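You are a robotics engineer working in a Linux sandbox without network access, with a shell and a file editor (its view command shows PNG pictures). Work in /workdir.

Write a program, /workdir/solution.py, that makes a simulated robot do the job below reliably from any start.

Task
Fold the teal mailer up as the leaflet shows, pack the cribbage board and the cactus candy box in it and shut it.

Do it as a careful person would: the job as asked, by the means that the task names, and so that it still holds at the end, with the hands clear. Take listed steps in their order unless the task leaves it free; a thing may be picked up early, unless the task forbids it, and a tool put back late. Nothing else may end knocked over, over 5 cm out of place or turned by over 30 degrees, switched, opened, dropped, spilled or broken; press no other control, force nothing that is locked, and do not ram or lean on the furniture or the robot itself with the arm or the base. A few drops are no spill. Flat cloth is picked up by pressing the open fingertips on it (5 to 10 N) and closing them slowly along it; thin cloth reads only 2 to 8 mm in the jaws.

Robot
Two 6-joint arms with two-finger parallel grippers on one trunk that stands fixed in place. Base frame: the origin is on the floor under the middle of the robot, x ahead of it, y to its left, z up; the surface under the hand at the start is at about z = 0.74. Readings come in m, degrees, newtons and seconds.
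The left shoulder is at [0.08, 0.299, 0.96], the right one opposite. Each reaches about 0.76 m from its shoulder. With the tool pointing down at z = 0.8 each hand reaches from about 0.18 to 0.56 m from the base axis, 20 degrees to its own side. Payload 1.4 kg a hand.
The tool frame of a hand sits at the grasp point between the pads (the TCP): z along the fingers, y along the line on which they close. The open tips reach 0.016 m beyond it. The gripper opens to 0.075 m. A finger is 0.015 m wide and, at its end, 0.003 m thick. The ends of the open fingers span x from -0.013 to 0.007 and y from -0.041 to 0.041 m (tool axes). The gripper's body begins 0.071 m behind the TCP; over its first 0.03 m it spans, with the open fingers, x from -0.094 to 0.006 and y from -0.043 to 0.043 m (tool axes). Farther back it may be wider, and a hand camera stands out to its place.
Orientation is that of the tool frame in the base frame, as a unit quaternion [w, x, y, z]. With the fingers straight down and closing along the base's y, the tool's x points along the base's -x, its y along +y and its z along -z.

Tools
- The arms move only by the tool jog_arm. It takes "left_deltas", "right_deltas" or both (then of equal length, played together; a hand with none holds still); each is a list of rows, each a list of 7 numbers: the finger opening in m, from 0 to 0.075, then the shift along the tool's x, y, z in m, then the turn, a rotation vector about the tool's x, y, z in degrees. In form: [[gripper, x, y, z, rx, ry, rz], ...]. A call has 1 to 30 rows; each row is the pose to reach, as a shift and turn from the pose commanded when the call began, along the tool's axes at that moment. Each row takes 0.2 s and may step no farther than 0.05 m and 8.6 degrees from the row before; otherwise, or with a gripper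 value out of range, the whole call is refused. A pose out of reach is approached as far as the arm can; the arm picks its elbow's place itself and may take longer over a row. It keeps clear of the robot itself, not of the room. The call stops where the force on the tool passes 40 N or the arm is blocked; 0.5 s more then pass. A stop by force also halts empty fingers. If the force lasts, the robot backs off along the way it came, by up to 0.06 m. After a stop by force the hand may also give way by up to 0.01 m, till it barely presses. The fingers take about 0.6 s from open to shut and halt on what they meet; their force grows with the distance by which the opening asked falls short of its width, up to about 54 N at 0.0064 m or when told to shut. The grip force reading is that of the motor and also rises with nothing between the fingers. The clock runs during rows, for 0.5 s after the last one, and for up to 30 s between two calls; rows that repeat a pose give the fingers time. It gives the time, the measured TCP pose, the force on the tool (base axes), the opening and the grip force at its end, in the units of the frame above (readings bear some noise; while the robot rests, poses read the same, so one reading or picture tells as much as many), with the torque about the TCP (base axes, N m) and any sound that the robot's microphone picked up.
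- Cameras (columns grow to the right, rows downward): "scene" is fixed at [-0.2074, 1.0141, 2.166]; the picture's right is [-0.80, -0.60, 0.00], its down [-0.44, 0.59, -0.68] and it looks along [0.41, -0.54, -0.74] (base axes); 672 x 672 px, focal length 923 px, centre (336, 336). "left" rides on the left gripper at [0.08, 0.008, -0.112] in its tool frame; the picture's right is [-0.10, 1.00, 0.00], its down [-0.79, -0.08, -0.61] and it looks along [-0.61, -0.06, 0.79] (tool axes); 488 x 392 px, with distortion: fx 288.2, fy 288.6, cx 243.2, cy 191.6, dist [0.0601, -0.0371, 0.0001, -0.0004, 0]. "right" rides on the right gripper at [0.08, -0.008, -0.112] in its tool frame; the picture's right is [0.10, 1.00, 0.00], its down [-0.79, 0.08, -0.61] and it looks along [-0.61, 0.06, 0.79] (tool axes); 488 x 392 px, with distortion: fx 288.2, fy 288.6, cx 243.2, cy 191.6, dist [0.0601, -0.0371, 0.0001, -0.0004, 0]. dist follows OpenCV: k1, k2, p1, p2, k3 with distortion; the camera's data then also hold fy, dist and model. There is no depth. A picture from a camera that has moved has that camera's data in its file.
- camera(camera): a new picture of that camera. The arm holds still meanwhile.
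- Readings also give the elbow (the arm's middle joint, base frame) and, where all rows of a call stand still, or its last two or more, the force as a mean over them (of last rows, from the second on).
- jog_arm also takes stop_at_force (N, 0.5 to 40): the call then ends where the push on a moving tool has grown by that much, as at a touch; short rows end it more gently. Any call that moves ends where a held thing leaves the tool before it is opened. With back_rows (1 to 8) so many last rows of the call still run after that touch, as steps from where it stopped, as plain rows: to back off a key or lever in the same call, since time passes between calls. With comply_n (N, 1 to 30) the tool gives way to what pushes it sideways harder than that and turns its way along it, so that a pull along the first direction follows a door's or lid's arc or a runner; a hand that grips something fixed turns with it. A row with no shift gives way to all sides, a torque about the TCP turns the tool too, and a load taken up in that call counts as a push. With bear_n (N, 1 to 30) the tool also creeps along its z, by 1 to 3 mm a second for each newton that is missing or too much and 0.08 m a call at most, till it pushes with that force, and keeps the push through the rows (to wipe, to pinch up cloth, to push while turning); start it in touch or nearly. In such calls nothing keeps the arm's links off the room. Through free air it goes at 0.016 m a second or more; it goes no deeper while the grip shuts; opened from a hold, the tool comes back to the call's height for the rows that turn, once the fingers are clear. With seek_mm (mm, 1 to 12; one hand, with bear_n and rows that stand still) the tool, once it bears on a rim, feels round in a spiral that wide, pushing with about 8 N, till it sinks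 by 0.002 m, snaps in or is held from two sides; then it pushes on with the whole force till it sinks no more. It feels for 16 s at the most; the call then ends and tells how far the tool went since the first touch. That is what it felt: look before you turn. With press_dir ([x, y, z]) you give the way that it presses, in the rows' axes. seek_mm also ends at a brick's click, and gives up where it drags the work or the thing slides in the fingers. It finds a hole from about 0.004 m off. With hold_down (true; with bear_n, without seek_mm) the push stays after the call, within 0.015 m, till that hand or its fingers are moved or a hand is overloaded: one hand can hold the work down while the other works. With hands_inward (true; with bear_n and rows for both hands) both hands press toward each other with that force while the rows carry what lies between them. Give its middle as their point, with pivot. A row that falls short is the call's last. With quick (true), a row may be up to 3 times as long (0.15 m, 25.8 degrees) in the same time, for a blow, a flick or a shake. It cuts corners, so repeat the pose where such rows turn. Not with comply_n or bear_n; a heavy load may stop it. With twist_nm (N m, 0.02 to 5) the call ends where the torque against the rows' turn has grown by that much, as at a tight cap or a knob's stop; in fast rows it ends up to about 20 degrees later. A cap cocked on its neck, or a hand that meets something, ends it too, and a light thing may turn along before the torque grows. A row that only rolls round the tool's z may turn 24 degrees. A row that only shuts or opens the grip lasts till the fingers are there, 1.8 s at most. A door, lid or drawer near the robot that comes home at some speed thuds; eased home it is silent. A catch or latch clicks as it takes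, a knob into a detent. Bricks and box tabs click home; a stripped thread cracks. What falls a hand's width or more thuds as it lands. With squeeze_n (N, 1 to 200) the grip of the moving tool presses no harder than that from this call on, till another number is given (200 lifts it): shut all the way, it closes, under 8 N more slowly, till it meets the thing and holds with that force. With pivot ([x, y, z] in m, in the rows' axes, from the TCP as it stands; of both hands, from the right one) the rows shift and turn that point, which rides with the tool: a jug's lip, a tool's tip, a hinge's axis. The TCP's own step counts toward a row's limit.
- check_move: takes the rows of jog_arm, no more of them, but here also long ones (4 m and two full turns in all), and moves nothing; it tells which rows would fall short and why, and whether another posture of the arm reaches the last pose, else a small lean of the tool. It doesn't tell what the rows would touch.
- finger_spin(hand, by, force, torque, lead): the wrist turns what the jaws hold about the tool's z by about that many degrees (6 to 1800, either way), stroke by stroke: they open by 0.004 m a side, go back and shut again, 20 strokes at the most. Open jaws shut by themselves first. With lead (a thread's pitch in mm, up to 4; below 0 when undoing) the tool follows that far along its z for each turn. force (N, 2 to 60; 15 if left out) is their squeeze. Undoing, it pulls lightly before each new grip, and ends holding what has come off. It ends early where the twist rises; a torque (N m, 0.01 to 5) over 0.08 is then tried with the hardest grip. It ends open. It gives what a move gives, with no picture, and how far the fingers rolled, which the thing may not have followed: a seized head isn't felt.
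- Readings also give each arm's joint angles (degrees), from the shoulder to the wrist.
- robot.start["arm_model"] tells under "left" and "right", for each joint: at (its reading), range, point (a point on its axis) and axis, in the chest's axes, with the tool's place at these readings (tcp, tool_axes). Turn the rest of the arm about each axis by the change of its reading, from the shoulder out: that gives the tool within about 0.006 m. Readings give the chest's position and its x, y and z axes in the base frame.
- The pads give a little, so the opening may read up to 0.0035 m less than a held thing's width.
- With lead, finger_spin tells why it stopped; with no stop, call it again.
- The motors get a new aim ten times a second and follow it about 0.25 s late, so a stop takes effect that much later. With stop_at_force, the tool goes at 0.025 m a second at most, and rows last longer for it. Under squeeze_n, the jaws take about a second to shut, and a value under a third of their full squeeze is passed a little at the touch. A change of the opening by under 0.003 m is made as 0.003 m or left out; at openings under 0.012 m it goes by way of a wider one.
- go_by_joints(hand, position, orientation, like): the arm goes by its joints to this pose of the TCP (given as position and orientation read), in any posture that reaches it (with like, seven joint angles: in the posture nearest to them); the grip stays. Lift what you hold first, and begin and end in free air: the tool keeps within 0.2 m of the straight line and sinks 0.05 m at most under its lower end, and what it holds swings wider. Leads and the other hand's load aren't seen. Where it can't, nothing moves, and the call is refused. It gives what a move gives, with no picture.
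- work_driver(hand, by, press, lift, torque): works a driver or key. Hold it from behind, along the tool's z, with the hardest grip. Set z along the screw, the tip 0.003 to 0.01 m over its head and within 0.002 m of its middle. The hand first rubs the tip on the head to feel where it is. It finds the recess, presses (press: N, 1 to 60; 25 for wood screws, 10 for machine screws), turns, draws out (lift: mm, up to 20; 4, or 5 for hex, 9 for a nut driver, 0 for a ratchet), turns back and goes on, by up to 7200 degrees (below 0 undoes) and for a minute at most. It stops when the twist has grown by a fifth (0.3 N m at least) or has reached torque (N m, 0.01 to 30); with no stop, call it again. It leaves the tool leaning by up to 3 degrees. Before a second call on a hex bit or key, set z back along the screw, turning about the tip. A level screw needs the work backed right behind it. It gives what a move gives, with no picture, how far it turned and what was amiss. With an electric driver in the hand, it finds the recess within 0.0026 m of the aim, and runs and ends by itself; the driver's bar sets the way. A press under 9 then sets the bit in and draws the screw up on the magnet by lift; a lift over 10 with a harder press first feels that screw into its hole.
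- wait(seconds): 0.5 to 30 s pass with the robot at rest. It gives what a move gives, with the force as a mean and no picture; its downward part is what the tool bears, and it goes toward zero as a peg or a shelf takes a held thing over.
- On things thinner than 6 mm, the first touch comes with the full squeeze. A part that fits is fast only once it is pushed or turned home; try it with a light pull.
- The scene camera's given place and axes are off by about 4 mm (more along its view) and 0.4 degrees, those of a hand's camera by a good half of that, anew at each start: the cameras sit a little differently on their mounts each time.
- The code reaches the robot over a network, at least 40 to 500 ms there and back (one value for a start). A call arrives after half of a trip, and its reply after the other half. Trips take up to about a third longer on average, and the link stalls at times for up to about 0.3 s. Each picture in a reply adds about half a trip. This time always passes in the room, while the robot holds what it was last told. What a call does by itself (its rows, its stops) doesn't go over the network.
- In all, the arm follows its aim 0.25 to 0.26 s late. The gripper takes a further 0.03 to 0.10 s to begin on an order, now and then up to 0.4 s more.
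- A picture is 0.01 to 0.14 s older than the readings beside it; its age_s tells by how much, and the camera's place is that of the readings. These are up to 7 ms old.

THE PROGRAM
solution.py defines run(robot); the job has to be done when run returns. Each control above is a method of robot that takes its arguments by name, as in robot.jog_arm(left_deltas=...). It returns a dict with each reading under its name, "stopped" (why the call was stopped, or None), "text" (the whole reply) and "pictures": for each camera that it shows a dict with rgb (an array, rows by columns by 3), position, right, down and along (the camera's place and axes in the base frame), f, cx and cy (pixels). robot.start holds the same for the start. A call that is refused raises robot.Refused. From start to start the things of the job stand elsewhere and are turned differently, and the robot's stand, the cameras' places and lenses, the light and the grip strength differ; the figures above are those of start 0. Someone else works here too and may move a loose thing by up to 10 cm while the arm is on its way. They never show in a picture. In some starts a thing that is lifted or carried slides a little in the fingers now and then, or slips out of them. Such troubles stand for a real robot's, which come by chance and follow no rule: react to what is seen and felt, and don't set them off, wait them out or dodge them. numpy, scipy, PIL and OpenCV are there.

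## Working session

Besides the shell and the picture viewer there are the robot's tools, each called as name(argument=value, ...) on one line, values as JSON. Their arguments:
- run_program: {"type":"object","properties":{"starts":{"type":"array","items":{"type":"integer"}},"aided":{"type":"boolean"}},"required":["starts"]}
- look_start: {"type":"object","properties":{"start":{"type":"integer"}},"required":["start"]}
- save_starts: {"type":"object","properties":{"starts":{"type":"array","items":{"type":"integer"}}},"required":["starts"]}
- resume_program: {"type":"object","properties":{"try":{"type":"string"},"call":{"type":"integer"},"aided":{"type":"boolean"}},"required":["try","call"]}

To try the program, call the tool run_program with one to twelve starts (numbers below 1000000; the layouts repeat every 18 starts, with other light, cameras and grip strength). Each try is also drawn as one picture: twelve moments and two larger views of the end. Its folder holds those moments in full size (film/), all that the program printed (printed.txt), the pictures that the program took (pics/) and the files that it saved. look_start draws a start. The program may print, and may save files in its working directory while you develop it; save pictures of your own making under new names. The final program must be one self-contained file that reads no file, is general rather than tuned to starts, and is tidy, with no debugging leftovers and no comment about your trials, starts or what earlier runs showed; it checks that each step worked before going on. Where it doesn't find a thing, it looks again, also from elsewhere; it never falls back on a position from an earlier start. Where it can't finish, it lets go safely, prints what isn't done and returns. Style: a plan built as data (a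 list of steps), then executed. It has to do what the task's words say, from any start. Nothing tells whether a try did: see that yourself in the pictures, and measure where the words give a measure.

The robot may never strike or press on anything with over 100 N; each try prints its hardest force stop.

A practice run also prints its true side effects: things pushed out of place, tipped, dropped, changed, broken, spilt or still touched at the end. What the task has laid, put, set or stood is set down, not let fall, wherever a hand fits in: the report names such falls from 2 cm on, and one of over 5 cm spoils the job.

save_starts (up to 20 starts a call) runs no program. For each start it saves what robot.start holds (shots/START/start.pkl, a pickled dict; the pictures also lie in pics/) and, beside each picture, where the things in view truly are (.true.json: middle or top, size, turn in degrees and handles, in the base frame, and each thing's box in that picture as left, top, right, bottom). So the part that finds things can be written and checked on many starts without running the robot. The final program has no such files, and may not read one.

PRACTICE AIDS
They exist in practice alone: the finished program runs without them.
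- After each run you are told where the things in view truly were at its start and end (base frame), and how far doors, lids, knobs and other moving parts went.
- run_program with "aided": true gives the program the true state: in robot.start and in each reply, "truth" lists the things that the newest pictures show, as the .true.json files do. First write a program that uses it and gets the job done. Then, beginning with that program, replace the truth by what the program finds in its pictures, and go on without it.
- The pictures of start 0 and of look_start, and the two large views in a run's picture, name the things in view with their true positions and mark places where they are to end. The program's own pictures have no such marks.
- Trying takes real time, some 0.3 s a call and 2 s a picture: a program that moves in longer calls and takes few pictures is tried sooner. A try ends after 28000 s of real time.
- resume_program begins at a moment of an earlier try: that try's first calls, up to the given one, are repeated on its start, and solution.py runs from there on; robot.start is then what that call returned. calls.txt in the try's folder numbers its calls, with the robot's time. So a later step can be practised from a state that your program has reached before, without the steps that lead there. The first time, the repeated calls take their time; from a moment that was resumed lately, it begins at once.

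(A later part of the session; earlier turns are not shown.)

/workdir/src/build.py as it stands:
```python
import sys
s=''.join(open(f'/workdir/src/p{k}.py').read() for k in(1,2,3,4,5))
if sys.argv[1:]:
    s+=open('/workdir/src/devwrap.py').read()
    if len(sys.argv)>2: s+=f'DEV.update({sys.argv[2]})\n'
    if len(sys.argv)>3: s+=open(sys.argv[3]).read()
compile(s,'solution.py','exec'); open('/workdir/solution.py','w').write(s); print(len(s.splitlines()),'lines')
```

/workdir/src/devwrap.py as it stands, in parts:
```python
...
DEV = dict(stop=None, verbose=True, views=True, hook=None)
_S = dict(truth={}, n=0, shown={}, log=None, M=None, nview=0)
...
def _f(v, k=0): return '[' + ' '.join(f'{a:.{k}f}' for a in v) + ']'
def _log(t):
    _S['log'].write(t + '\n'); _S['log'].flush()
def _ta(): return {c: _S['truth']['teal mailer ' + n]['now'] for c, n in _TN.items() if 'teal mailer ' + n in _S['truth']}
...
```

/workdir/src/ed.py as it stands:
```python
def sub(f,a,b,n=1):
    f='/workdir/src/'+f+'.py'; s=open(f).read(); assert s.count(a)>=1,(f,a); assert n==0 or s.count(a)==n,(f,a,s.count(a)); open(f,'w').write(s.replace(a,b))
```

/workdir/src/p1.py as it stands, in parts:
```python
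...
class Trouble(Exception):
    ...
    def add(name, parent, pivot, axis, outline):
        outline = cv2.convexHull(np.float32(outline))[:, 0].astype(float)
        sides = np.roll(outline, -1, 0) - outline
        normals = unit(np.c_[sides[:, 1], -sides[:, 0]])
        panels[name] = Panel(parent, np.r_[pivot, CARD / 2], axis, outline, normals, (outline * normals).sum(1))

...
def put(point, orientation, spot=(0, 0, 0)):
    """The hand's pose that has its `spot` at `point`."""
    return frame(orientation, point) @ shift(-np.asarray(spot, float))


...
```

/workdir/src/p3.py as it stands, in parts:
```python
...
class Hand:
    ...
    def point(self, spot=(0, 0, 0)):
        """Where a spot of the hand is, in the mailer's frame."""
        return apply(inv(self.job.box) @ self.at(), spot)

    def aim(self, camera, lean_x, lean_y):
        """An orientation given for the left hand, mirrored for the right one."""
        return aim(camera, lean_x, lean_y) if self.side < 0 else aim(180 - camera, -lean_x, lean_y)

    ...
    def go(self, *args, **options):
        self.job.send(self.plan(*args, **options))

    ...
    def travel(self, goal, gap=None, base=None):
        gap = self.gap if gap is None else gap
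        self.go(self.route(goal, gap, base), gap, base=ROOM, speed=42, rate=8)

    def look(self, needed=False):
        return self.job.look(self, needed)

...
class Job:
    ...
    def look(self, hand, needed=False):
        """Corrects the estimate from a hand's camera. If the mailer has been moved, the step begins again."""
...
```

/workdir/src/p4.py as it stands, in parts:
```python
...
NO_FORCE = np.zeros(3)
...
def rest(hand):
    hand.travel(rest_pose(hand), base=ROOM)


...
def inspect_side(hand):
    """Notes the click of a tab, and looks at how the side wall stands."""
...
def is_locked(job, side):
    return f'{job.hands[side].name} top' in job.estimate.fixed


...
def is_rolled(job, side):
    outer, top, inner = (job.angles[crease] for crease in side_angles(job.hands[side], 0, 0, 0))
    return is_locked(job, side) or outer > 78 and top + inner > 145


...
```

```bash
cd /workdir; sed -n 150,360p src/p3.py
```

```text
        return (np.min([shelf - self.berth, shoulders - 45, self.stand_distance(balls[:, :3])], 0) - balls[:, 3]).min()


def card_clearance(balls, box, angles):
    """The least distance of balls from the mailer and the table."""
    least = balls[:, 2] - TABLE
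    for name, panel in PANELS.items():
        local = apply(inv(box @ panel_frame(angles, name)), balls[:, :3])
        least = np.minimum(least, np.hypot(np.maximum(outside(panel, local), 0), local[:, 2] - CARD / 2))
    return (least - balls[:, 3]).min()


def ball_clearance(a, b):
    return (cdist(a[:, :3], b[:, :3]) - a[:, 3:] - b[:, 3]).min()


# ------------------------------------------------------------------------------------------------------------ the hands

class Hand:
    """One arm. Its joints are soft, so forces are made by sending it beyond the pose at which it is to stand."""
    STIFFNESS = 1000 * np.array([80, 80, 80, 10, 10, 10])
    FRICTION = rad([.22, .65, .55, .4, .4, .37])
    UPPER_ARM = 8

    def __init__(self, job, name, side):
        self.job, self.name, self.side = job, name, side
        self.arm = Arm(job.reading, name)
        self.sent, self.sent_gap = self.read_pose(), self.opening
        self.sag, self.snag, self.heading = np.zeros((3, 6))
        self.grip = self.load = None
        self.bend = 90
        self.mount_errors = []
        self.pictured_at = self.joints()
        self.relax()

    def relax(self):
        """Forgets what was planned and takes the measured pose as the one at which to stand."""
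        self.target, self.gap = self.joints(), self.sent_gap
        self.force, self.torque, self.contact = np.zeros((3, 3))

    @property
    def other(self):
        return self.job.hands[-self.side]

    @property
    def opening(self):
        return 1000 * self.job.reading[self.name + '_finger_gap']

    def read_pose(self):
        w, x, y, z = self.job.reading[self.name + '_orientation']
        position = 1000 * np.array(self.job.reading[self.name + '_position'])
        return frame(Rotation.from_quat([x, y, z, w]).as_matrix(), position) @ TIP

    def joints(self):
        return self.arm.solve(self.read_pose(), rad(self.job.reading[self.name + '_joint angles'])[Arm.JOINTS])[0]

    def at(self, q=None):
        """The true pose in the room, now or at other joint angles."""
        return self.job.estimate.fingertips(self, self.joints() if q is None else q)

    def goal(self, base=None):
        """The pose at which the hand is to stand, in the mailer's frame."""
        return inv(self.job.box if base is None else base) @ self.at(self.target)

    def point(self, spot=(0, 0, 0)):
        """Where a spot of the hand is, in the mailer's frame."""
        return apply(inv(self.job.box) @ self.at(), spot)

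    def aim(self, camera, lean_x, lean_y):
        """An orientation given for the left hand, mirrored for the right one."""
        return aim(camera, lean_x, lean_y) if self.side < 0 else aim(180 - camera, -lean_x, lean_y)

    def solve(self, goal, q=None):
        q = self.arm.solve(goal)[0] if q is None else q
        for _ in range(2):
            q, miss = self.arm.solve(self.arm.forward(q) @ inv(self.at(q)) @ goal, q)
        return q, miss

    def loaded(self, q, force, torque=(0, 0, 0)):
        return q + np.r_[force, torque] @ self.arm.jacobian(q, self.contact)[1] / self.STIFFNESS

    def joint_margin(self, q):
        return np.degrees(min((q - self.arm.low).min(), (self.arm.high - q).min(), q[2] - rad(20)))

    def balls(self, q, gap):
        """The hand and the arm below the elbow."""
        cloud = apply(self.at(q), hand_cloud(self.side, 15 * round(gap / 15)))
        return np.r_[np.insert(cloud, 3, 2, 1), self.arm.links(q)[self.UPPER_ARM:]]

    def plan(self, path=None, gap=None, force=None, torque=None, base=None, speed=30, rate=6, rows=None, hold=1,
             learn=True):
        """Rows of pose and gap that follow `path`, `speed` mm and `rate` degrees a row, or so many `rows` a pose.

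        Poses, forces and torques are given in `base`, by default the mailer's frame. Gaps and forces may be lists
        like the path. With `learn`, a move without force also measures how the joints lag.
        """
        base = self.job.box if base is None else base
        gaps = np.ravel(self.gap if gap is None else gap)
        gaps = np.r_[self.gap if np.ndim(gap) else gaps[0], gaps]
        if path is None and force is None:
            self.gap = gaps[-1]
            return self, [(self.sent, self.gap)] * (1 + hold), False
        start = self.at(self.target)
        poses = [start, *([start] if path is None else base @ np.reshape(path, (-1, 4, 4)))]
        forces = [self.force, *([self.force] if force is None else np.reshape(force, (-1, 3)) @ base[:3, :3].T)]
        torques = [self.torque, self.torque if torque is None else base[:3, :3] @ torque]
        keys = [[values[min(k, len(values) - 1)] for values in (poses, gaps, forces, torques)]
                for k in range(max(len(poses), len(forces)))]
        result, q, heading, snag = [], self.target, self.heading, self.snag
        for a, b in zip(keys, keys[1:]):
            count = rows or int(max(*apart(a[0], b[0]) / (speed, rate), norm(b[2] - a[2]) / 2.5) - 1e-3) + 1
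            for t in np.arange(1, count + 1) / count:
                width, push, twist_ = ((1 - t) * u + t * v for u, v in zip(a[1:], b[1:]))
                last, (q, miss) = q, self.solve(blend(a[0], b[0], t), q)
                if miss > 6:
                    raise Trouble(f'the {self.name} hand cannot reach')
                heading = np.clip(heading + (q - last) / rad(.15), -1, 1)
                snag = snag * np.exp(-abs(q - last) / rad(12))
                wanted = self.loaded(q, push, twist_) + self.sag + snag + self.FRICTION * heading
                result.append((self.arm.forward(np.clip(wanted, self.arm.low + .005, self.arm.high - .005)), width))
        self.target, self.heading, self.snag = q, heading, snag
        _, self.gap, self.force, self.torque = keys[-1]
        return self, result + result[-1:] * hold, learn and not self.force.any() and not self.grip

    def learn(self):
        """Splits the joints' miss into a lasting part, the sag, and a part that holds only nearby, the snag."""
        miss = np.clip(self.target - self.joints(), -rad(1.5), rad(1.5))
        self.sag, self.snag = np.clip((self.sag + .15 * miss, self.snag + .55 * miss), -rad(2), rad(2))

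    def go(self, *args, **options):
        self.job.send(self.plan(*args, **options))

    def route(self, goal, gap, base=None):
        """Poses in the room on a way by the joints to `goal` that keeps clear of everything."""
        job, goal = self.job, (self.job.box if base is None else base) @ goal
        end, miss = self.solve(goal)
        if miss > 20:
            raise Trouble(f'the {self.name} hand cannot reach')
        others, box, angles = self.other.balls(self.other.target, self.other.gap), job.box, job.angles

        def clearance(q):
            balls = self.balls(q, max(gap, self.gap))
            return min(card_clearance(balls, box, angles), job.room.clearance(balls), ball_clearance(balls, others))

        def sampled(stops, step):
            return [a + (b - a) * t for a, b in zip(stops, stops[1:])
                    for t in np.linspace(0, 1, 2 + int(abs(b - a).max() / rad(step)))[1:]]

        def cost(stops):
            way = sampled(stops, 5)
            wanted = [min(30, *(room + 1.2 * np.degrees(abs(q - near).max()) for near, room in ends)) for q in way]
            return len(way), sum(max(0, want - clearance(q)) ** 2 for q, want in zip(way, wanted)) / 10

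        ends = [(q, clearance(q) - 3) for q in (self.target, end)]
        best = [self.target, end]
        length, danger = cost(best)
        hub = self.solve(shift((90, 0, -145) if self.load else 0) @ rest_pose(self))[0]
        backed = [self.solve(drawn_back(self.at(q), 50), q)[0] for q in best]
        for trial in range(30):
            if danger < 1 or danger < 8 and trial > 6:
                break
            share = job.random.uniform(.2, 1.1)
            via = (1 - share) * (self.target + (end - self.target) * job.random.random()) + share * hub
            via = np.clip(via + job.random.normal(0, rad(trial / 2), 6), self.arm.low + .1, self.arm.high - .1)
            stops = [self.target, *backed[:trial % 2], via, *backed[1:1 + trial // 2 % 2], end]
            if sum(result := cost(stops)) < length + danger:
                best, (length, danger) = stops, result
        return [self.at(q) for q in sampled(best, 12)]

    def travel(self, goal, gap=None, base=None):
        gap = self.gap if gap is None else gap
        self.go(self.route(goal, gap, base), gap, base=ROOM, speed=42, rate=8)

    def look(self, needed=False):
        return self.job.look(self, needed)

    def calibrate_mount(self, view):
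        """Sets the camera's place on the hand by where the open fingertips show in its picture."""
        if self.opening > 74.5 and len(self.mount_errors) < 5:
            guesses = view.pixels(apply(inv(view.mount), [(6.3, y, -3.4) for y in (-38.75, 38.75)]))
            pixels = [fingertip_pixel(view.rgb, guess) for guess in guesses]
            if all(pixel is not None for pixel in pixels):
                rays = view.rays(pixels) @ view.mount[:3, :3].T
                rays /= rays[:, 2:]
                middle = view.mount[:3, 3] + rays.mean(0) * 77.5 / norm(rays[0] - rays[1])
                self.mount_errors.append((6.3, .7, -3.4) - middle)
        if self.mount_errors:
            view.mount[:3, 3] += np.median(self.mount_errors, 0)


def shortfall(margins):
    return (np.maximum(1 - np.array(margins), 0) ** 2).sum()


def rest_pose(hand):
    return put((290, -310 * hand.side, TABLE + 190), aim(180))


def viewpoint(target, orientation, distance):
    """The hand's pose from which its camera sees `target` above the fingertips."""
    return put(target, orientation, np.array([80, 0, -128]) + distance * turn(Y, -20) @ Z)


# -------------------------------------------------------------------------------------------------------------- the job

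def merit(fit):
    _, found, due = fit
    return 2 * found - due


class Job:
```

```bash
cd /workdir; sed -n 596,956p src/p4.py
```

```text
# --------------------------------------------------------------------------------------------------- ears and wings

def between(angle, angles, values):
    return [np.interp(angle, angles, column) for column in np.transpose(values)]


def fold_in(hand, name, key, grip, usual, top, seconds):
    """Pushes an ear or a wing far beyond its place and waits there. `key` gives pose and force for each angle."""
    job, hand.contact = hand.job, np.zeros(3)
    start = min(job.angles[name], 60) - 20
    station(hand.other, grip, usual, [(drawn_back(key(start)[0], 60), NO_FORCE), *map(key, (start, 62, 110, top))])
    hand.travel(drawn_back(key(start)[0], 70), 0)
    hand.look(needed=True)
    hand.go([drawn_back(key(start)[0], 45), key(start)[0]], speed=20)
    job.estimate.expect(name, 60, 40)
    for part in np.array_split(np.linspace(start + 20, top, 10), 3):
        follow(hand, [key(angle) for angle in part], speed=10)
    job.wait(seconds)
    hand.go([key(angle)[0] for angle in (125, 100, 75)] + [drawn_back(key(70)[0], 70)], force=NO_FORCE, speed=15)
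    job.inspect((hand, hand.other, None), *outcomes(name, 88, 7, [60, 30, 0]))
    rest(hand)


def holding(side):
    """The grip on the front wall with which the other hand keeps the mailer while that side is worked on."""
    return wall_grip(-1, 55, 32, 33) if side > 0 else wall_grip(1, 40, 40, 35)


def fold_ear(job, side, wall):
    hand, way = job.hands[side], 1 if wall == 'back' else -1
    name = f'{hand.name} {wall} ear'
    aims = {'front': ((340, -10, -28), (320, -26, -10), (312, -36, -2)),
            'back': ((250, -54, 3), (280, -52, -7), (339, -26, -24))}[wall]
    usual = {'right back ear': (350, -40, -98), 'right front ear': (360, -30, -78),
             'left back ear': (380, 50, -92), 'left front ear': (380, 50, -100)}[name]

    def key(angle):
        force = np.interp(angle, (0, 25, 50, 85), (0, 3, 3, 1.5))
        return pushing({**job.angles, name: angle}, name, side * 122, way * (HALF_WIDTH + 22),
                       hand.aim(*between(angle, (-10, 65, 148), aims)), force)

    fold_in(hand, name, key, holding(side), usual, 148, 6)


def fold_wing(job, side):
    hand = job.hands[side]
    name, aims = f'{hand.name} wing', ((226, -35, -7), (264, -39, -15), (268, -42, -36))

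    def key(angle):
        lid = np.interp(angle, (-5, 20, 45, 75, 110, 142), (0, 13, 21, 19, 6, -2))
        return pushing({'back': 90, 'lid': lid, name: angle}, name, side * 119, RIM + 58,
                       hand.aim(*between(angle, (-20, 60, 150), aims)), np.interp(angle, (0, 40, 140), (0, 2.5, 3)))

    usual = (335, -85, -64) if side > 0 else (325, 79, -114)
    fold_in(hand, name, key, wall_grip(-side, 40, 40, 35), usual, 150, 8)


# ------------------------------------------------------------------------------------------------------- the side walls

def side_angles(hand, outer, top, inner):
    return {f'{hand.name} outer': outer, f'{hand.name} top': top, f'{hand.name} inner': inner}


def side_states(hand):
    """How a side flap can be after it has been rolled: with its tab in the slot, sprung back, or fallen."""
    return [side_angles(hand, *state) for state in
            (((90, 3), (75, 10), (105, 10)), ((52, 10), (50, 10), (62, 12)), ((20, 12), (3, 5), (3, 5)))]


def expect_side(hand, *beliefs):
    for crease, belief in side_angles(hand, *beliefs).items():
        hand.job.estimate.expect(crease, *belief)


def look_at_side(hand, *beliefs):
    expect_side(hand, *beliefs)
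    hand.job.estimate.move_box(5, 3)
    hand.look()


def under_side(hand, x, z):
    return touch((hand.side * x, -8, z), hand.aim(270, -52, 0), -Z)


def lifting_side(hand, outer, bow):
    t = np.clip((outer - 30) / 60, 0, 1)
    return lifting(side_angles(hand, outer, bow, bow), f'{hand.name} inner', (hand.side * 219.5, -8), -hand.side * X,
                   25, hand.aim(270, 17 * t - 52, -28 * t), .8)


def rolling_side(hand, angle, lean):
    """The pose and the force of the inner finger on the inner wall, when that is bent by an angle in all."""
    angles, wall = side_angles(hand, 90, angle / 2, angle / 2), f'{hand.name} inner'
    pose = put(on_panel(angles, wall, hand.side * 195, -3, -1.5), hand.aim(270, -lean, -32), hand.side * 26.5 * Y)
    return pose, 1.5 * panel_frame(angles, wall)[:3, 2]


def astride(hand, x, z, lean, gap):
    """The pose with the outer fingertip at x and z, and the other one toward the middle of the mailer."""
    return put((hand.side * x, -3, z), hand.aim(270, -lean, -32), -hand.side * gap / 2 * Y)


def raise_flat_side(hand):
    """The other hand tips the mailer, so that a fingertip gets under the side flap and sweeps it up and over."""
    job, holder = hand.job, hand.other
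    hand.travel(under_side(hand, 250, 60), 0)
    hand.look(needed=True)
    held = holder.goal()
    job.send(holder.plan(tilted(held, -7 * hand.side), force=NO_FORCE, rate=3), hand.plan(under_side(hand, 238, 20)))
    hand.go([under_side(hand, 235, 4), under_side(hand, 197, 4)], speed=15)
    holder.go(held, force=-5 * Z, rate=3)
    expect_side(hand, *[(45, 30)] * 3)
    follow(hand, [lifting_side(hand, outer, min(outer / 5, 11)) for outer in range(15, 91, 15)], speed=15)
    look_at_side(hand, (90, 5), (10, 8), (10, 8))
    hand.contact = hand.side * 26.5 * Y
    hand.go(rolling_side(hand, 30, 35)[0], [50], speed=4, hold=2)
    follow(hand, [rolling_side(hand, *key) for key in ((50, 35), (70, 33), (90, 25))], speed=10)


def raise_bent_side(hand):
    """The outer finger pushes a side flap that has sprung back upright again."""
    start = astride(hand, 102 + 36 / np.tan(rad(hand.job.angles[f'{hand.name} outer'])), 36, 35, 65)
    hand.travel(drawn_back(start, 70), 65)
    hand.look(needed=True)
    expect_side(hand, *[(60, 30)] * 3)
    hand.go([drawn_back(start, 50), start, astride(hand, 90.5, 40, 35, 65)], speed=10)


def hold_for_side(hand):
    """Till one side is locked, the other hand has to keep the back wall upright, or its ear would be in the way."""
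    keys = [(under_side(hand, 238, 4), NO_FORCE), lifting_side(hand, 45, 9), lifting_side(hand, 90, 11),
            rolling_side(hand, 70, 33), (astride(hand, 84.5, 12, 0, 0), NO_FORCE)]
    grip, usual = (ear_grip(-1), (375, 50, -90)) if hand.side > 0 else (holding(hand.side), (380, 30, -95))
    station(hand.other, grip, usual, keys, [(hand.side * 197, -8), (hand.side * HALF_LENGTH, -20)])
    hand.contact = np.zeros(3)


def rock_side(hand):
    """Rocks the double wall between jaws that are just as wide as it is thick, so that its tab finds the slot."""
    for _ in range(4):
        hand.go([astride(hand, 90.5, 20, 0, 13)], [13], speed=3, hold=3)
        hand.go(gap=9.5, hold=5)
        hand.go([astride(hand, 84.5, z, lean, 0) for z, lean in ((20, -4), (16, 4), (12, 0))], speed=3, rate=2)
        if 9.1 < hand.opening < 10.2:
            break
    hand.go(gap=26, hold=2)
    hand.go([shift(75 * Z) @ hand.goal(), shift(75 * Z) @ drawn_back(hand.goal(), 40)])
    hand.job.done.add(('tab seated', hand.side))
    inspect_side(hand)
    rest(hand)


def roll_side(job, side):
    """Rolls a side flap over the ears between the fingers."""
    hand = job.hands[side]
    hold_for_side(hand)
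    (raise_flat_side if job.angles[f'{hand.name} outer'] < 30 else raise_bent_side)(hand)
    hand.contact = side * 26.5 * Y
    look_at_side(hand, (90, 5), (60, 20), (35, 20))
    for z, lean in ((40, 15), (28, 6), (20, 0)):
        hand.go(astride(hand, 90.5, z, lean, 50), [50], -1.5 * Z, speed=10)
    hand.contact, job.sounds = np.zeros(3), ''
    hand.go([astride(hand, 90.5, 20, 0, gap) for gap in (42, 34)], (42, 34), NO_FORCE, speed=3, hold=3)
    look_at_side(hand, (90, 5), (85, 10), (68, 10))
    hand.go([astride(hand, 90.5, 20, 0, gap) for gap in (26, 18)], (26, 18), speed=3, hold=3)
    rock_side(hand)


def seat_tab(job, side):
    """Takes a rolled side wall whose tab stands beside the slot between the fingers again."""
    hand = job.hands[side]
    hold_for_side(hand)
    hand.travel(astride(hand, 84.5, 95, 0, 0), 28)
    hand.look(needed=True)
    hand.go(astride(hand, 84.5, 20, 0, 0), speed=12)
    hand.go(gap=18, hold=3)
    rock_side(hand)


def press_tab(job, side):
    """Presses on the top of a side wall whose tab is in its slot, so that the tab clicks and goes right home."""
    hand = job.hands[side]

    def over(z):
        return put((side * 80, 0, z), hand.aim(180, 0, -20))

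    hand.contact = np.zeros(3)
    if side < 0:
        release(job, [[(hand, over(z), -16 * Z)] for z in (68, 110)])
    hand.travel(over(105), 0)
    inspect_side(hand)
    if is_rolled(job, side):
        hand.go(over(80))
        hand.go(over(68), speed=6, hold=0, learn=False)
        hand.go(force=-16 * Z, hold=3)
        if not is_locked(job, side) and 'click' not in job.sounds:
            hand.go(force=-20 * Z, hold=2)
        hand.go(over(110), force=NO_FORCE)
        inspect_side(hand)
        if is_locked(job, side):
            job.done.add(('tab pressed', side))
        else:
            job.done.discard(('tab seated', side))
    rest(hand)


def inspect_side(hand):
    """Notes the click of a tab, and looks at how the side wall stands."""
    job = hand.job
    if 'click' in job.sounds:
        job.sounds, ears = '', {f'{hand.name} {wall} ear': 90 for wall in ('front', 'back')}
        for crease, angle in {**side_angles(hand, 90, 88, 91), **ears, 'front': 89, 'back': 89}.items():
            job.estimate.fix(crease, angle)
    if is_locked(job, hand.side):
        hand.look()
    else:
        job.inspect((hand, hand.other, None), *side_states(hand))


def is_locked(job, side):
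    return f'{job.hands[side].name} top' in job.estimate.fixed


def is_seated(job, side):
    return is_locked(job, side) or ('tab seated', side) in job.done


def is_pressed(job, side):
    return ('tab pressed', side) in job.done


def is_rolled(job, side):
    outer, top, inner = (job.angles[crease] for crease in side_angles(job.hands[side], 0, 0, 0))
    return is_locked(job, side) or outer > 78 and top + inner > 145


# -------------------------------------------------------------------------------------------------------------- the lid

def lid_frame(lid):
    return panel_frame({'back': 90, 'lid': lid}, 'lid')


def flap_point(lid, flap, *point):
    return on_panel({'back': 90, 'lid': lid, 'flap': flap}, 'flap', *point)


def lid_aim(roll, lean):
    return turn(X, roll) @ aim(180, -lean)


def bearing(force, slant):
    """A force downward, slanted toward the back."""
    return -force * turn(X, slant) @ Z


def on_flap(lid, flap, roll):
    return put(flap_point(lid, flap, -30, 247, CARD / 2), lid_aim(roll, 12))


def fork(lid, flap, roll, gap, off=0):
    """The pose with the near fingertip on the tuck flap."""
    return put(flap_point(lid, flap, -10, 249, -off), lid_aim(roll, 10), (0, -gap / 2, 1.2))


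def lid_stages(job):
    poses = on_flap(0, 0, 18), on_flap(8, 70, 78), fork(0, 65, 6, 70, 30), fork(12, 134, -11, 28), fork(70, 134, 47, 28)
    return [[(job.left, pose, -3 * Z)] for pose in poses]


def crease_flap(job):
    """Takes the tuck flap by its faces and rolls it forward, bearing down so that the mailer stays."""
    hand = job.left
    release(job, lid_stages(job), (372, 50, -92))
    lid, flap = job.angles['lid'], job.angles['flap']
    hand.contact = np.zeros(3)
    hand.travel(drawn_back(on_flap(lid, flap, lid + flap + 18), 45), 45)
    hand.look(needed=True)
    hand.go(on_flap(lid, flap, lid + flap + 7))
    hand.go(gap=0, hold=3)
    if not 1 < hand.opening < 4.5:
        raise Trouble('the hand has missed the tuck flap')
    job.estimate.expect('flap', 40, 25)
    hand.go([on_flap(lid, flap, lid + flap) for lid, flap in ((5, 12), (7, 28), (8, 48), (8, 70))],
            force=bearing(3, 10), speed=12, rate=4)
    job.wait(8)
    hand.go([on_flap(4, 52, 56), on_flap(0, 36, 36)], force=NO_FORCE, speed=12, rate=4)

    def far_finger(lid, flap, roll, off=0):
        return put(flap_point(lid, flap, -25, 248, -off), lid_aim(roll, 12), (0, 22, 1.5))

    hand.contact = 22 * Y
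    hand.go(gap=26, hold=2)
    hand.go(far_finger(0, 36, 36, 4), [44], speed=6, hold=2)
    hand.go(far_finger(0, 36, 10, 1), rate=4)
    follow(hand, [(far_finger(*key[:3]), bearing(*key[3:])) for key in (
        (11, 42, 8, 3, 5), (18, 52, 10, 4.5, 20), (21, 65, 15, 5, 27), (22, 80, 22, 5.3, 26), (20, 95, 20, 5.5, 24),
        (18, 108, 16, 5.8, 24))], speed=6)
    job.wait(8)
    hand.go([far_finger(12, 80, 14), far_finger(5, 60, 12, 8), far_finger(5, 60, 12, 35)], force=NO_FORCE, speed=12)
    job.estimate.move_box(3, 1.5)
    job.estimate.expect('lid', 3, 4)
    job.inspect((hand, job.right, None), *outcomes('flap', 64, 8, [40, 15]))


def lid_under_finger(hand):
    """The lid's angle, and the distance from its hinge, where the far fingertip touches it."""
    _, y, z = hand.point(hand.opening / 2 * Y) - (0, HALF_WIDTH, WALL + CARD / 2)
    return np.degrees(np.arctan2(-y, z)) + 1.5, np.hypot(y, z)


def fold_flap_under(hand):
    """The near finger pushes the tuck flap down; then the jaws fold it against the lid."""
    job = hand.job
    hand.contact = -20 * Y
    hand.travel(shift(30 * Z) @ fork(job.angles['lid'], job.angles['flap'], 6, 70, 3), 70)
    hand.look(needed=True)
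    lid, flap = min(job.angles['lid'], 55), job.angles['flap']
    hand.go([fork(lid, flap, 6, 70, 10), fork(lid, flap, 6, 70, 3)], speed=8)
    job.estimate.expect('lid', 45, 40)
    job.estimate.expect('flap', 90, 30)
    lid = max(lid, 12)
    for keys in (((max(flap, 88), 18, 66, 3, 12), (max(flap, 106), 14, 60, 3.6, 20)),
                 ((110, 8, 47, 3.6, 20), (112, 4, 37, 3.5, 20)),
                 ((120, 0, 34, 3, 15), (127, 0, 31, 2.5, 8), (134, 0, 28, 2, 0))):
        follow(hand, [(fork(lid, flap, lid / 2 - 17 + roll, gap), bearing(*force)) for flap, roll, gap, *force in keys],
               [key[2] for key in keys], speed=4, rate=3, hold=3)


def shut_lid(job):
    """Folds the tuck flap under between the fingers, swings it in behind the front wall and presses the lid down."""
    hand = job.left
    release(job)
    fold_flap_under(hand)
    lid = lid_under_finger(hand)[0]
    held = inv(job.box @ lid_frame(lid)) @ hand.at()
    hand.contact = 14 * Y
    while lid < 85 and (short := 69 - lid_under_finger(hand)[0]) > 2:
        before, lid = lid, lid + min(short, 45)
        hand.go([lid_frame(angle) @ held for angle in np.linspace(before, lid, 4)[1:]], force=bearing(3, 18), speed=8)
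    spot = apply(hand.goal(), (0, 14, 1.5))
    hand.contact = 30 * Y
    hand.go([put(spot, lid_aim(roll, 10), (0, gap / 2, 1.5)) for roll, gap in ((32, 34), (16, 48), (2, 70))],
            [34, 48, 70], bearing(3, -5), speed=4, rate=3, hold=2)
    job.estimate.move_box(5, 2)
    job.estimate.expect('lid', 67, 7)
    job.estimate.expect('flap', 105, 7)
    hand.look()
    radius = max(lid_under_finger(hand)[1], 58)
    hand.go([put(apply(lid_frame(lid), (-10, RIM + radius, 0)), lid_aim(0, 10), (0, 35, 1.5)) for lid in (80, 89)],
            force=-4 * Z, speed=6)
    hand.go(force=-12 * Z, hold=3)
    job.wait(3)
    hand.go(shift(80 * Z) @ hand.goal(), force=NO_FORCE, speed=10)
    hand.travel(viewpoint((0, -10, 45), aim(180, -20), 290))
    job.estimate.move_box(4, 2)
    job.inspect((hand, job.right, None), {'back': (91, 1), 'lid': (90, 3), 'flap': (88, 3)},
                {'lid': (62, 10), 'flap': (105, 10)}, *({'lid': (lid, 10), 'flap': (80, 15)} for lid in (10, 40)))
    rest(hand)
```

```bash
cd /workdir; W=200 ./lg 123_start36 425 450;  W=200 ./lg 123_start36 570 610; W=200 ./lg 123_start32 540 560
```

```text
425 rock_side |r[83 -4 15] e[-2 -1 3] F[0 -1 1] g26.3/0 
427 rock_side |r[85 -24 117] e[1 1 -4] F[1 0 -1] g26.3/0 
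430 LOOK rls 308/346 l[8 8 0] r[4 5 0] box[363 55 -94] err[-1 5 0] fr=80 ba=86 li=2 lbe=2(5) rfe=95(89) rbe=75(90) rt=81(74) ri=109(105) rw=3(-0)
  inspect ro90>89 rt75>81 ri105>109 309/347 | ro52>54 rt50>50 ri62>66 244/355 | ro20>20 rt3>3 ri3>3 227/399
432 rest |r[368 -50 190] e[0 0 0] F[-1 1 1] g26.3/0 
== press the right tab home | call 432 t=556 real=426 cpu=48 chk=66 | box[363 55 -94] err[0 5 0] fr=80 ba=86 li=2 lbe=2(5) rfe=95(89) rbe=75(90) rt=81(74) ri=109(105) rw=3(-0)
434 press_tab |r[78 -3 103] e[-2 -3 -2] F[0 -1 1] 
437 LOOK rls 340/403 l[0 0 0] r[-1 -1 1] box[363 55 -94] err[0 5 0] fr=82 ba=86 li=2 lbe=2(5) rbe=81(90) rt=75 ri=105
  inspect ro90>90 rt75>75 ri105>105 340/403 | ro52>74 rt50>48 ri62>60 289/366 | ro20>21 rt3>3 ri3>3 242/438
439 press_tab |r[80 -1 79] e[0 -1 -1] F[0 -1 0] 
441 press_tab |r[80 -1 69] e[0 -1 1] F[-1 -1 1] 
  ! {'heard': 'click'}
443 press_tab |r[80 -4 64] e[0 -4 -4] F[-2 -1 15] rt=82 ri=97
445 press_tab |r[80 1 109] e[0 1 -1] F[0 0 0] 
446 LOOK r 111/125 r[0 0 0] box[363 55 -94] err[0 5 0] fr=88(82) ba=87 lbe=2 rt=88(84) ri=91(95)
448 rest |r[371 -49 190] e[1 0 0] F[1 0 1] fr=88
== fold the left back ear in | call 448 t=579 real=447 cpu=51 chk=69 | box[363 55 -94] err[0 5 0] fr=88 ba=87 lbe=2 rt=88(84) ri=91(95)
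  place [350 20 -90] usual (350, 20, -90) strain 0.00
450 carry |l[-106 51 43] e[0 -3 2] F[-1 1 0] g2.2/54 
570 rock_side |l[-85 -1 20] e[-1 2 8] F[-2 -3 8] g9.4/8 lt=78 li=102
572 rock_side |l[-86 0 21] e[-2 3 9] F[-1 1 0] g26.3/0 
574 rock_side |l[-82 -28 118] e[2 -4 -3] F[-1 0 -1] g26.3/0 
577 LOOK lrs 277/339 l[0 -1 0] r[0 2 1] box[376 30 -94] err[-1 5 0] fr=89 ba=87 li=2 lfe=92 lt=93(78) li=105(101) lw=3 rt=87(84) ri=91(96) rw=3(-0)
  inspect lo90>90 lt75>93 li105>105 277/339 | lo52>52 lt50>50 li62>62 240/361 | lo20>17 lt3>3 li3>3 245/386
579 rest |l[-271 -109 188] e[1 -2 -2] F[1 1 -1] g26.3/0 
== press the left tab home | call 579 t=745 real=600 cpu=68 chk=94 | box[376 30 -94] err[-1 5 0] fr=89 ba=87 li=2 lfe=92 lt=93(79) li=105(100) lw=3 rt=87(84) ri=91(96) rw=3(-0)
  place [350 20 -90] usual (350, 20, -90) strain 0.00
581 carry |r[39 -50 -1] e[3 -2 -1] F[1 1 1] g2.5/54 
583 carry |r[52 -68 0] e[-1 2 0] F[-1 2 2] g2.5/54 M[355 18 -90 1] 
584 LOOK r 68/81 r[5 -2 -1] box[352 25 -90] err[-3 7 0] fr=89 ba=87 li=4(-0) lfe=92 lo=84(90) lt=82(79) li=105(100) lw=3 rt=87(84) ri=91(96) rw=3(-0)
586 let_go |r[41 -50 -1] e[0 1 0] F[-1 0 1] g2.5/54 
588 let_go |r[41 -50 -1] e[0 1 0] F[0 1 -1] g29.5/0 
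590 let_go |r[83 -52 55] e[1 -1 -1] F[0 0 -1] g29.5/0 
591 LOOK r 81/107 r[0 -2 0] box[355 24 -91] err[2 6 -2] fr=89 ba=87 li=5(0) lfe=92 lt=80 li=105(100) lw=6(1) rt=87(84) ri=91(96) rw=2
593 rest |r[335 -84 157] e[-1 0 1] F[-1 1 -1] g29.5/0 
595 press_tab |l[-78 -1 105] e[2 -1 0] F[0 -1 1] 
598 LOOK lrs 264/329 l[1 4 0] r[-2 -5 1] box[352 24 -89] err[-1 6 0] fr=89 ba=87 li=3(0) lfe=92 lt=75(79) li=105(100) rt=87(84) ri=91(96)
  inspect lo90>90 lt75>75 li105>105 264/329 | lo52>52 lt50>50 li62>62 225/334 | lo20>20 lt3>3 li3>3 232/371
600 press_tab |l[-81 0 79] e[-1 0 -1] F[0 0 1] 
602 press_tab |l[-81 -1 68] e[-1 -1 0] F[0 0 1] li=99
  ! {'heard': 'click'}
604 press_tab |l[-80 -3 64] e[0 -3 -4] F[0 1 16] lt=91 li=88
606 press_tab |l[-80 0 110] e[0 0 0] F[-1 0 -1] M[341 27 -87 0] 
607 LOOK l 117/126 l[9 14 0] box[340 32 -88] err[-1 5 -1] fr=90 ba=89 lt=88(91) li=91(88) rt=87(84) ri=91(96)
609 rest |l[-281 -38 189] e[-1 0 -1] F[0 2 1] 
== pack the cribbage board | call 609 t=786 real=626 cpu=75 chk=98 | box[340 32 -88] err[-1 5 -1] fr=90 ba=89 lt=88(91) li=91(88) rt=87(84) ri=91(96)
540 LOOK rls 322/366 l[7 2 0] r[4 1 0] box[364 53 -93] err[-2 1 0] fr=79(82) ba=87 lfe=3(-1) lbe=3 rfe=98(89) rbe=80(90) rt=80 ri=109(101) rw=4(1)
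  inspect ro90>89 rt75>80 ri105>109 322/366 | ro52>68 rt50>58 ri62>74 263/374 | ro20>20 rt3>3 ri3>3 240/427
542 rest |r[368 -58 189] e[2 -3 -1] F[0 0 0] g25.6/0 
== press the right tab home | call 542 t=650 real=479 cpu=63 chk=65 | box[364 53 -93] err[-2 1 0] fr=79(82) ba=87 lfe=3(-1) lbe=3 rfe=98(89) rbe=80(90) rt=80 ri=109(101) rw=4(1)
544 press_tab |r[80 0 103] e[0 0 -2] F[-1 -1 1] 
547 LOOK rls 281/317 l[0 0 0] r[0 0 0] box[363 53 -93] err[-3 0 0] fr=82 ba=87 li=2 lbe=3 rfe=93(89) rbe=82(90) rt=75(78) ri=105(101)
  inspect ro90>90 rt75>75 ri105>105 281/317 | ro52>72 rt50>46 ri62>58 241/280 | ro20>20 rt3>3 ri3>3 212/404
549 press_tab |r[81 -1 78] e[1 -1 -1] F[0 0 0] 
551 press_tab |r[80 -1 69] e[1 0 1] F[0 0 1] 
  ! {'heard': 'click'}
553 press_tab |r[79 -3 64] e[0 -3 -4] F[-2 1 17]
555 press_tab |r[77 -1 109] e[-3 -1 -1] F[0 -1 -1] 
556 LOOK r 109/126 r[1 1 -1] box[363 53 -93] err[-2 0 0] fr=88(83) ba=87 lbe=3 rt=88 ri=91
558 rest |r[365 -52 190] e[-2 0 0] F[1 1 0] fr=88
== fold the left back ear in | call 558 t=673 real=500 cpu=67 chk=68 | box[363 53 -93] err[-2 0 0] fr=88 ba=87 lbe=3 rt=88 ri=91
  place [350 20 -90] usual (350, 20, -90) strain 0.00
560 carry |l[-106 53 43] e[1 -2 3] F[0 -1 0] g2.2/55 
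```

```bash
cd /workdir; cat > src/h_press.py <<'EOF'
def _hook(job):
    hand, side = job.right, 1
    def rep(tag):
        t = _ta(); _log(f"   >> {tag} {_f(hand.point())} outer {t['right outer']:.1f} top {t['right top']:.1f} inner {t['right inner']:.1f} tilt {_S['truth']['teal mailer']['tilt']}")
    def over(z, x=80, y=0): return put((side * x, y, z), hand.aim(180, 0, -20))
    hand.contact = np.zeros(3)
    hand.travel(over(105), 0); hand.look(); rep('above')
    for f, x, y in ((16, 80, 0), (16, 80, 0), (20, 80, 0), (20, 77, 0), (20, 80, 10), (23, 80, 10)):
        hand.go(over(80, x, y)); hand.go(over(68, x, y), speed=6, hold=0, learn=False)
        hand.go(force=-f * Z, hold=3); rep(f'{f} {x} {y}')
        hand.go(over(110), force=NO_FORCE); hand.look(); rep('up')
DEV['hook'] = _hook
EOF
python3 src/build.py dev "halt=3" src/h_press.py
```

```text
2469 lines
```

resume_program(try="123_start36", call=432, aided=true)

```text
start 36: the program ran to its end; ended at 622 s after 57 calls; force stops 0; side effects: prize box left back ear is still touched; picture: runs/124_start36/film.png
truly, at the start (base frame, m): teal mailer middle [0.438, 0.17, 0.741], turned -80.0 degrees; cribbage board middle [0.697, 0.408, 0.748], turned -89.0 degrees; teal mailer inside top [0.442, 0.17, 0.743], turned -80.0 degrees; cactus candy box middle [0.48, -0.247, 0.749], turned 151.0 degrees; teal mailer left inner wall middle [0.405, 0.355, 0.741], turned to -0.0 degrees (shut 90.0, open 0.0); teal mailer left wall top middle [0.411, 0.322, 0.741], turned to -0.0 degrees (shut 90.0, open 0.0); teal mailer left front ear middle [0.339, 0.261, 0.741], turned to -0.0 degrees (shut 90.0, open 0.0); teal mailer left outer wall middle [0.417, 0.288, 0.741], turned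 to -0.0 degrees (shut 90.0, open 0.0); teal mailer left back ear middle [0.499, 0.29, 0.741], turned to 0.0 degrees (shut 90.0, open 0.0)
truly, at the end (base frame, m): teal mailer middle [0.359, 0.051, 0.742], turned -96.0 degrees; cribbage board middle [0.551, 0.432, 0.748], turned -89.0 degrees; teal mailer inside top [0.363, 0.05, 0.743], turned -96.0 degrees; cactus candy box middle [0.36, -0.411, 0.749], turned -180.0 degrees; teal mailer left back ear middle [0.419, 0.153, 0.772], turned to 6.1 degrees (shut 90.0, open 0.0); teal mailer right wall top middle [0.351, -0.034, 0.804], turned to 94.8 degrees (shut 90.0, open 0.0); teal mailer left lid wing middle [0.423, 0.145, 0.854], turned to 1.0 degrees (shut 90.0, open 0.0); teal mailer right lid wing middle [0.405, -0.054, 0.854], turned to -0.2 degrees (shut 90.0, open 0.0); teal mailer left outer wall middle [0.37, 0.17, 0.742], turned to 0.7 degrees (shut 90.0, open 0.0); teal mailer left wall top middle [0.374, 0.205, 0.742], turned to 1.1 degrees (shut 90.0, open 0.0); teal mailer right inner wall middle [0.351, -0.03, 0.773], turned to 84.5 degrees (shut 90.0, open 0.0); teal mailer right outer wall middle [0.35, -0.038, 0.773], turned to 89.6 degrees (shut 90.0, open 0.0); teal mailer right front ear middle [0.321, -0.031, 0.772], turned to 89.4 degrees (shut 90.0, open 0.0); teal mailer lid middle [0.414, 0.045, 0.854], turned to -0.1 degrees (shut 90.0, open 0.0); teal mailer left inner wall middle [0.377, 0.238, 0.744], turned to 0.8 degrees (shut 90.0, open 0.0); teal mailer left front ear middle [0.317, 0.163, 0.772], turned to -0.9 degrees (shut 90.0, open 0.0)
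truly, parts that move: teal mailer left inner wall turns from 90 (shut) to 0 (open) degrees: -0 at the start, -0 to 0.9 on the way, 0.8 at the end; teal mailer left wall top turns from 90 (shut) to 0 (open) degrees: -0 at the start, -0.1 to 4.4 on the way, 1.1 at the end; teal mailer left front ear turns from 90 (shut) to 0 (open) degrees: -0 at the start, -3.5 to -0 on the way, -0.9 at the end; teal mailer left outer wall turns from 90 (shut) to 0 (open) degrees: -0 at the start, -0 to 2.9 on the way, 0.7 at the end; teal mailer left back ear turns from 90 (shut) to 0 (open) degrees: 0 at the start, -8.1 to 6.1 on the way, 6.1 at the end; teal mailer front wall turns from 90 (shut) to 0 (open) degrees: 0 at the start, -0.1 to 137.3 on the way, 88.4 at the end; teal mailer back wall turns from 90 (shut) to 0 (open) degrees: -0 at the start, -0 to 138.9 on the way, 87.7 at the end; teal mailer left lid wing turns from 90 (shut) to 0 (open) degrees: 0 at the start, 0 to 1.4 on the way, 1 at the end
box[360 57 -95] err[1 6 1] fr=88 ba=86 lbe=2(6) rfe=90 rbe=82(89) ro=89 rt=78(95) ri=109(84)
```

```bash
cd /workdir; grep ">>\|heard" runs/124_start36/log.txt
```

```text
   >> above [78 -2 105] outer 89.7 top 74.1 inner 105.0 tilt 0
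    ! {'heard': 'click'}
   >> 16 80 0 [79 -5 65] outer 89.5 top 82.7 inner 96.6 tilt 0
   >> up [81 1 109] outer 89.6 top 84.6 inner 94.8 tilt 0
   >> 16 80 0 [81 -3 64] outer 89.5 top 90.0 inner 89.3 tilt 0
   >> up [81 1 107] outer 89.5 top 90.2 inner 89.1 tilt 0
   >> 20 80 0 [81 -5 62] outer 89.5 top 91.4 inner 89.1 tilt 0
   >> up [82 1 108] outer 89.5 top 91.5 inner 87.9 tilt 0
   >> 20 77 0 [78 -3 62] outer 89.6 top 94.9 inner 84.5 tilt 0
   >> up [80 0 108] outer 89.6 top 94.9 inner 84.5 tilt 0
   >> 20 80 10 [80 5 62] outer 89.5 top 94.8 inner 84.5 tilt 0
   >> up [81 3 109] outer 89.6 top 94.8 inner 84.5 tilt 0
   >> 23 80 10 [81 4 61] outer 89.6 top 94.8 inner 84.5 tilt 0
   >> up [80 3 109] outer 89.6 top 94.8 inner 84.5 tilt 0
```

```bash
cd /workdir; python3 - <<'EOF'
exec(open('/workdir/src/ed.py').read())
sub('p4', '''    if is_rolled(job, side):
        hand.go(over(80))
        hand.go(over(68), speed=6, hold=0, learn=False)
        hand.go(force=-16 * Z, hold=3)
        if not is_locked(job, side) and 'click' not in job.sounds:
            hand.go(force=-20 * Z, hold=2)
        hand.go(over(110), force=NO_FORCE)
        inspect_side(hand)
        if is_locked(job, side):
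            job.done.add(('tab pressed', side))
        else:
            job.done.discard(('tab seated', side))
    rest(hand)
''', '''    for force in 16, 19:
        if is_rolled(job, side):
            hand.go(over(80))
            hand.go(over(68), speed=6, hold=0, learn=False)
            hand.go(force=-force * Z, hold=3)
            hand.go(over(110), force=NO_FORCE)
            inspect_side(hand)
    if is_locked(job, side):
        job.done.add(('tab pressed', side))
    else:
        job.done.discard(('tab seated', side))
    rest(hand)
''')
EOF
sed -n 360,590p src/p3.py
```

```text
class Job:
    """The robot, what is known of the scene, and the ways to move and to look that all steps share."""

    def __init__(self, robot):
        self.robot, self.reading, self.sounds = robot, robot.start, ''
        self.random = np.random.default_rng(0)
        self.estimate = Estimate()
        self.hands = {side: Hand(self, name, side) for name, side in (('left', -1), ('right', 1))}
        self.left, self.right = self.hands.values()
        self.items = {item.name: item for item in (Item('cribbage board', (115, 42, 17), pale_wood),
                                                   Item('candy box', (95, 55, 19), pink))}
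        self.room = Room()
        self.done, self.firmly = set(), False

    @property
    def box(self):
        return self.estimate.box

    @property
    def angles(self):
        return self.estimate.angles

    @property
    def is_folded(self):
        return {'left top', 'right top'} <= set(self.estimate.fixed)

    def call(self, tool, **arguments):
        try:
            reply = getattr(self.robot, tool)(**arguments)
        except self.robot.Refused as refusal:
            raise Trouble(f'refused: {refusal}') from refusal
        self.reading = {**self.reading, **reply}
        self.sounds += reply.get('heard', '')
        return reply

    def wait(self, seconds):
        self.call('wait', seconds=seconds)

    def give_up(self, why):
        for hand in self.hands.values():
            hand.relax()
        raise Trouble(why)

    def play(self, rows):
        """One call of the robot for rows of {hand: (pose, gap)}, if it can follow them all."""
        deltas = {}
        for hand in rows[0]:
            steps = [TIP @ inv(hand.sent) @ row[hand][0] @ inv(TIP) for row in rows]
            deltas[hand.name + '_deltas'] = [
                np.r_[np.clip(row[hand][1], 0, 75) / 1000, step[:3, 3] / 1000, np.degrees(rotvec(step))].tolist()
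                for row, step in zip(rows, steps)]
        if objection := re.search(r'row \d+: ([^;]*); short by', self.call('check_move', **deltas)['text']):
            self.room.berth += 6
            self.give_up(objection.group(1))
        reply = self.call('jog_arm', **deltas)
        for hand in rows[0]:
            hand.sent, hand.sent_gap = rows[-1][hand]
        return reply

    def send(self, *plans):
        """Plays the rows that the hands have planned, together."""
        count = max(len(rows) for _, rows, _ in plans)
        ways = {hand: rows + rows[-1:] * (count - len(rows)) for hand, rows, _ in plans}
        pending = [{hand: rows[k] for hand, rows in ways.items()} for k in range(count)]
        while pending:
            last = {hand: hand.sent for hand in pending[0]}
            for k, row in enumerate(pending):
                size = max((apart(last[h] @ inv(TIP), row[h][0] @ inv(TIP)) / (47, 8.3)).max() for h in row)
                if size > 1:
                    row = {h: (blend(last[h], row[h][0], 1 / np.ceil(size)), row[h][1]) for h in row}
                    pending.insert(k, row)
                last = {hand: row[hand][0] for hand in row}
            batch = list(takewhile(lambda row: all(apart(h.sent, row[h][0])[1] < 165 for h in row), pending[:30]))
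            reply = self.play(batch)
            if not reply['stopped']:
                pending = pending[len(batch):]
                continue
            still = {hand: (hand.sent, hand.gap) for hand in self.hands.values()}
            for hand in self.hands.values():
                hand.sent = hand.read_pose()
            if 'held thing' not in reply['text'] or any(hand.load for hand in ways):
                self.give_up(f'a move was stopped: {reply["stopped"]}')
            row = int(re.search(r'stopped in row (\d+)', reply['text']).group(1))
            pending = [{**still, **rest} for rest in pending[min(row, len(pending) - 1):]]
        for hand, _, learn in plans:
            if learn:
                hand.learn()

    def view(self, hand=None, reply=None):
        """A picture of a hand's camera or, without a hand, of the scene camera."""
        name = hand.name if hand else 'scene'
        view = View((reply or self.call('camera', camera=name))['pictures'][name])
        if hand:
            view.hand, view.joints, view.mount = hand, hand.joints(), inv(hand.read_pose()) @ view.mount
            hand.calibrate_mount(view)
            view.hide(view.mount, hand_shape(hand.side, hand.opening)[:-2], 4)
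        camera = self.estimate.camera(view)
        view.hide(camera, [SHELF], 5)
        ball = np.r_[np.eye(3), -np.eye(3), block(*[(-.6, .6)] * 3)]
        for each in self.hands.values():
            view.hide(camera, [b[:3] + b[3] * ball for b in each.arm.links(each.joints())], 5)
            if each is not hand:
                view.hide(inv(each.at()) @ camera, hand_shape(each.side, each.opening), 5)
            if each.load:
                item, grasp = each.load
                view.hide(grasp @ inv(each.at()) @ camera, item.shape, 8)
        view.table = self.room.table_in(view, camera)
        view.inside = view.paint(inv(camera) @ self.box, [HOLLOW] * self.is_folded) > 0
        middle = view.paint(inv(camera), [block((290, 600), (-450, 450), [TABLE])]) > view.hidden
        hues = hue(view.rgb[middle & is_brown(view.rgb)])
        view.tint = np.median(hues) if len(hues) else .5
        return view

    def fit(self, views, estimate):
        """An estimate after those of the pictures that bear it out, and the outline points found and due in all."""
        total, joints = np.zeros(2), {hand: hand.pictured_at for hand in self.hands.values()}
        for view in views:
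            estimate = estimate.copy()
            if view.hand:
                estimate.move_arm(view.hand.side, norm(view.joints - joints[view.hand]))
                joints[view.hand] = view.joints
            best, found, due = first = estimate.fitted(view, self.random)
            if due > 20 and found < .75 * due:
                best, found, due = max(first, *(estimate.fitted(view, self.random) for _ in range(2)), key=merit)
            estimate = best if found >= max(15, .5 * due) else estimate
            total += found, due
        return estimate, *total

    def take_in(self, *views):
        """Updates the estimate if the pictures bear it out, and tells whether they do."""
        estimate, found, due = plain = self.fit(views, self.estimate)
        if found < .8 * due:
            estimate, found, due = max(plain, self.fit(views, self.estimate.shaken()), key=merit)
        if found < max(15, .5 * due):
            return False
        self.estimate = estimate
        for view in views:
            if view.hand:
                view.hand.pictured_at = view.joints
        return True

    def find_mailer(self, views, anywhere=False):
        """Searches the pictures for the mailer, near its last place or anywhere; tells whether it was found."""
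        cameras, masks = [self.estimate.camera(view) for view in views], [is_teal(view.rgb) for view in views]
        matcher, before = Matcher(views, cameras, masks, mailer_shape(self.angles)), self.estimate
        near = place_of(self.box) + self.random.normal(0, (50, 50, 15), (150, 3))
        seeds = matcher.seeds(self.random, 500) if anywhere else near
        if len(seeds):
            self.estimate = before.shaken()
            self.estimate.move_box(20, 5, matcher.best(self.random, seeds, (35, 35, 10), 120 if anywhere else 40))
            if self.take_in(*views):
                return True
        self.estimate = before
        return False

    def find_item(self, item, views, floor=TABLE):
        """Searches the pictures for an item; tells whether it was found."""
        cameras = map(self.estimate.camera, views)
        sights = [(view, camera, mask) for view, camera in zip(views, cameras) if (mask := item.mask(view, camera)).any()]
        if not sights:
            return False
        matcher = Matcher(*zip(*sights), item.top, item.shape, floor)
        place = matcher.best(self.random, matcher.seeds(self.random, 250), (15, 15, 12), 50)
        score, seen = matcher.cover(place)
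        if seen < 80 or score < .25 * seen:
            return False
        if item.place is not None:
            place[2] = item.place[2] + wrap(2 * (place[2] - item.place[2])) / 2
        item.place, item.floor = place, floor
        item.packed = self.is_folded and (abs(apply(inv(self.box), item.pose[:3, 3])[:2]) < (45, 35)).all()
        return True

    def look(self, hand, needed=False):
        """Corrects the estimate from a hand's camera. If the mailer has been moved, the step begins again."""
        view = self.view(hand)
        if self.take_in(view):
            return True
        before = self.box
        if self.find_mailer([view, self.view(hand.other), self.view()]):
            if (apart(before, self.box) > (25, 12)).any():
                raise Trouble('the mailer is not where it was')
            return True
        if needed:
            raise Trouble('the mailer is not to be seen')
        return False

    def inspect(self, hands, *outcomes):
        """Adopts the outcome, a dict of crease: (angle, doubt), that new pictures bear out best.

        The first outcome is the likeliest.
        """
        views, results = [self.view(hand) for hand in hands], []
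        for outcome in outcomes:
            estimate = self.estimate.shaken()
            for crease, belief in outcome.items():
                estimate.expect(crease, *belief)
            results.append((merit(self.fit(views, estimate)) + 8 * (not results), estimate))
        _, self.estimate = max(results, key=lambda result: result[0])
        if not (self.take_in(*views) or self.find_mailer(views) or self.find_mailer(views, anywhere=True)):
            raise Trouble('the mailer does not look as it should')

    def strain(self, base, stages, solved=None):
        """How badly poses suit the arms and the room. A stage is a list of (hand, pose, force) that occur together."""
        solved, margins = {} if solved is None else solved, []
        for k, stage in enumerate(stages):
            bodies = []
            for hand, pose, force in stage:
                q, miss = hand.solve(base @ pose, solved.get((k, hand)))
                solved[k, hand] = q if miss < 1 else None
                bodies.append(hand.balls(q, 15))
                joints = min(hand.joint_margin(q), hand.joint_margin(hand.loaded(q, base[:3, :3] @ force)))
                margins += [(joints - miss) / 7, self.room.clearance(bodies[-1]) / 18]
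            if len(bodies) == 2:
                margins.append((ball_clearance(*bodies) - self.room.berth) / 12)
        return shortfall(margins)

    def best_place(self, usual, stages, supports=()):
        """The mailer's x, y and yaw, near the usual ones, that suit those stages and have `supports` on the table."""
        scale, solved, shape = np.array([50, 50, 15]), {}, np.concatenate(mailer_shape(self.angles))

        def cost(step):
            box = lying(*usual + scale * step)
            margins = [(apply(box, (*point, 0))[0] - self.room.front) / 15 for point in supports]
            margins.append(self.room.stand_distance(apply(box, shape)).min() / 20)
            return self.strain(box, stages, solved) + shortfall(margins) + .15 * step @ step

        options = dict(initial_simplex=np.r_[[0 * X], .5 * np.eye(3)], xatol=.08, fatol=.02, maxfev=70)
        return usual + scale * minimize(cost, np.zeros(3), method='Nelder-Mead', options=options).x
```

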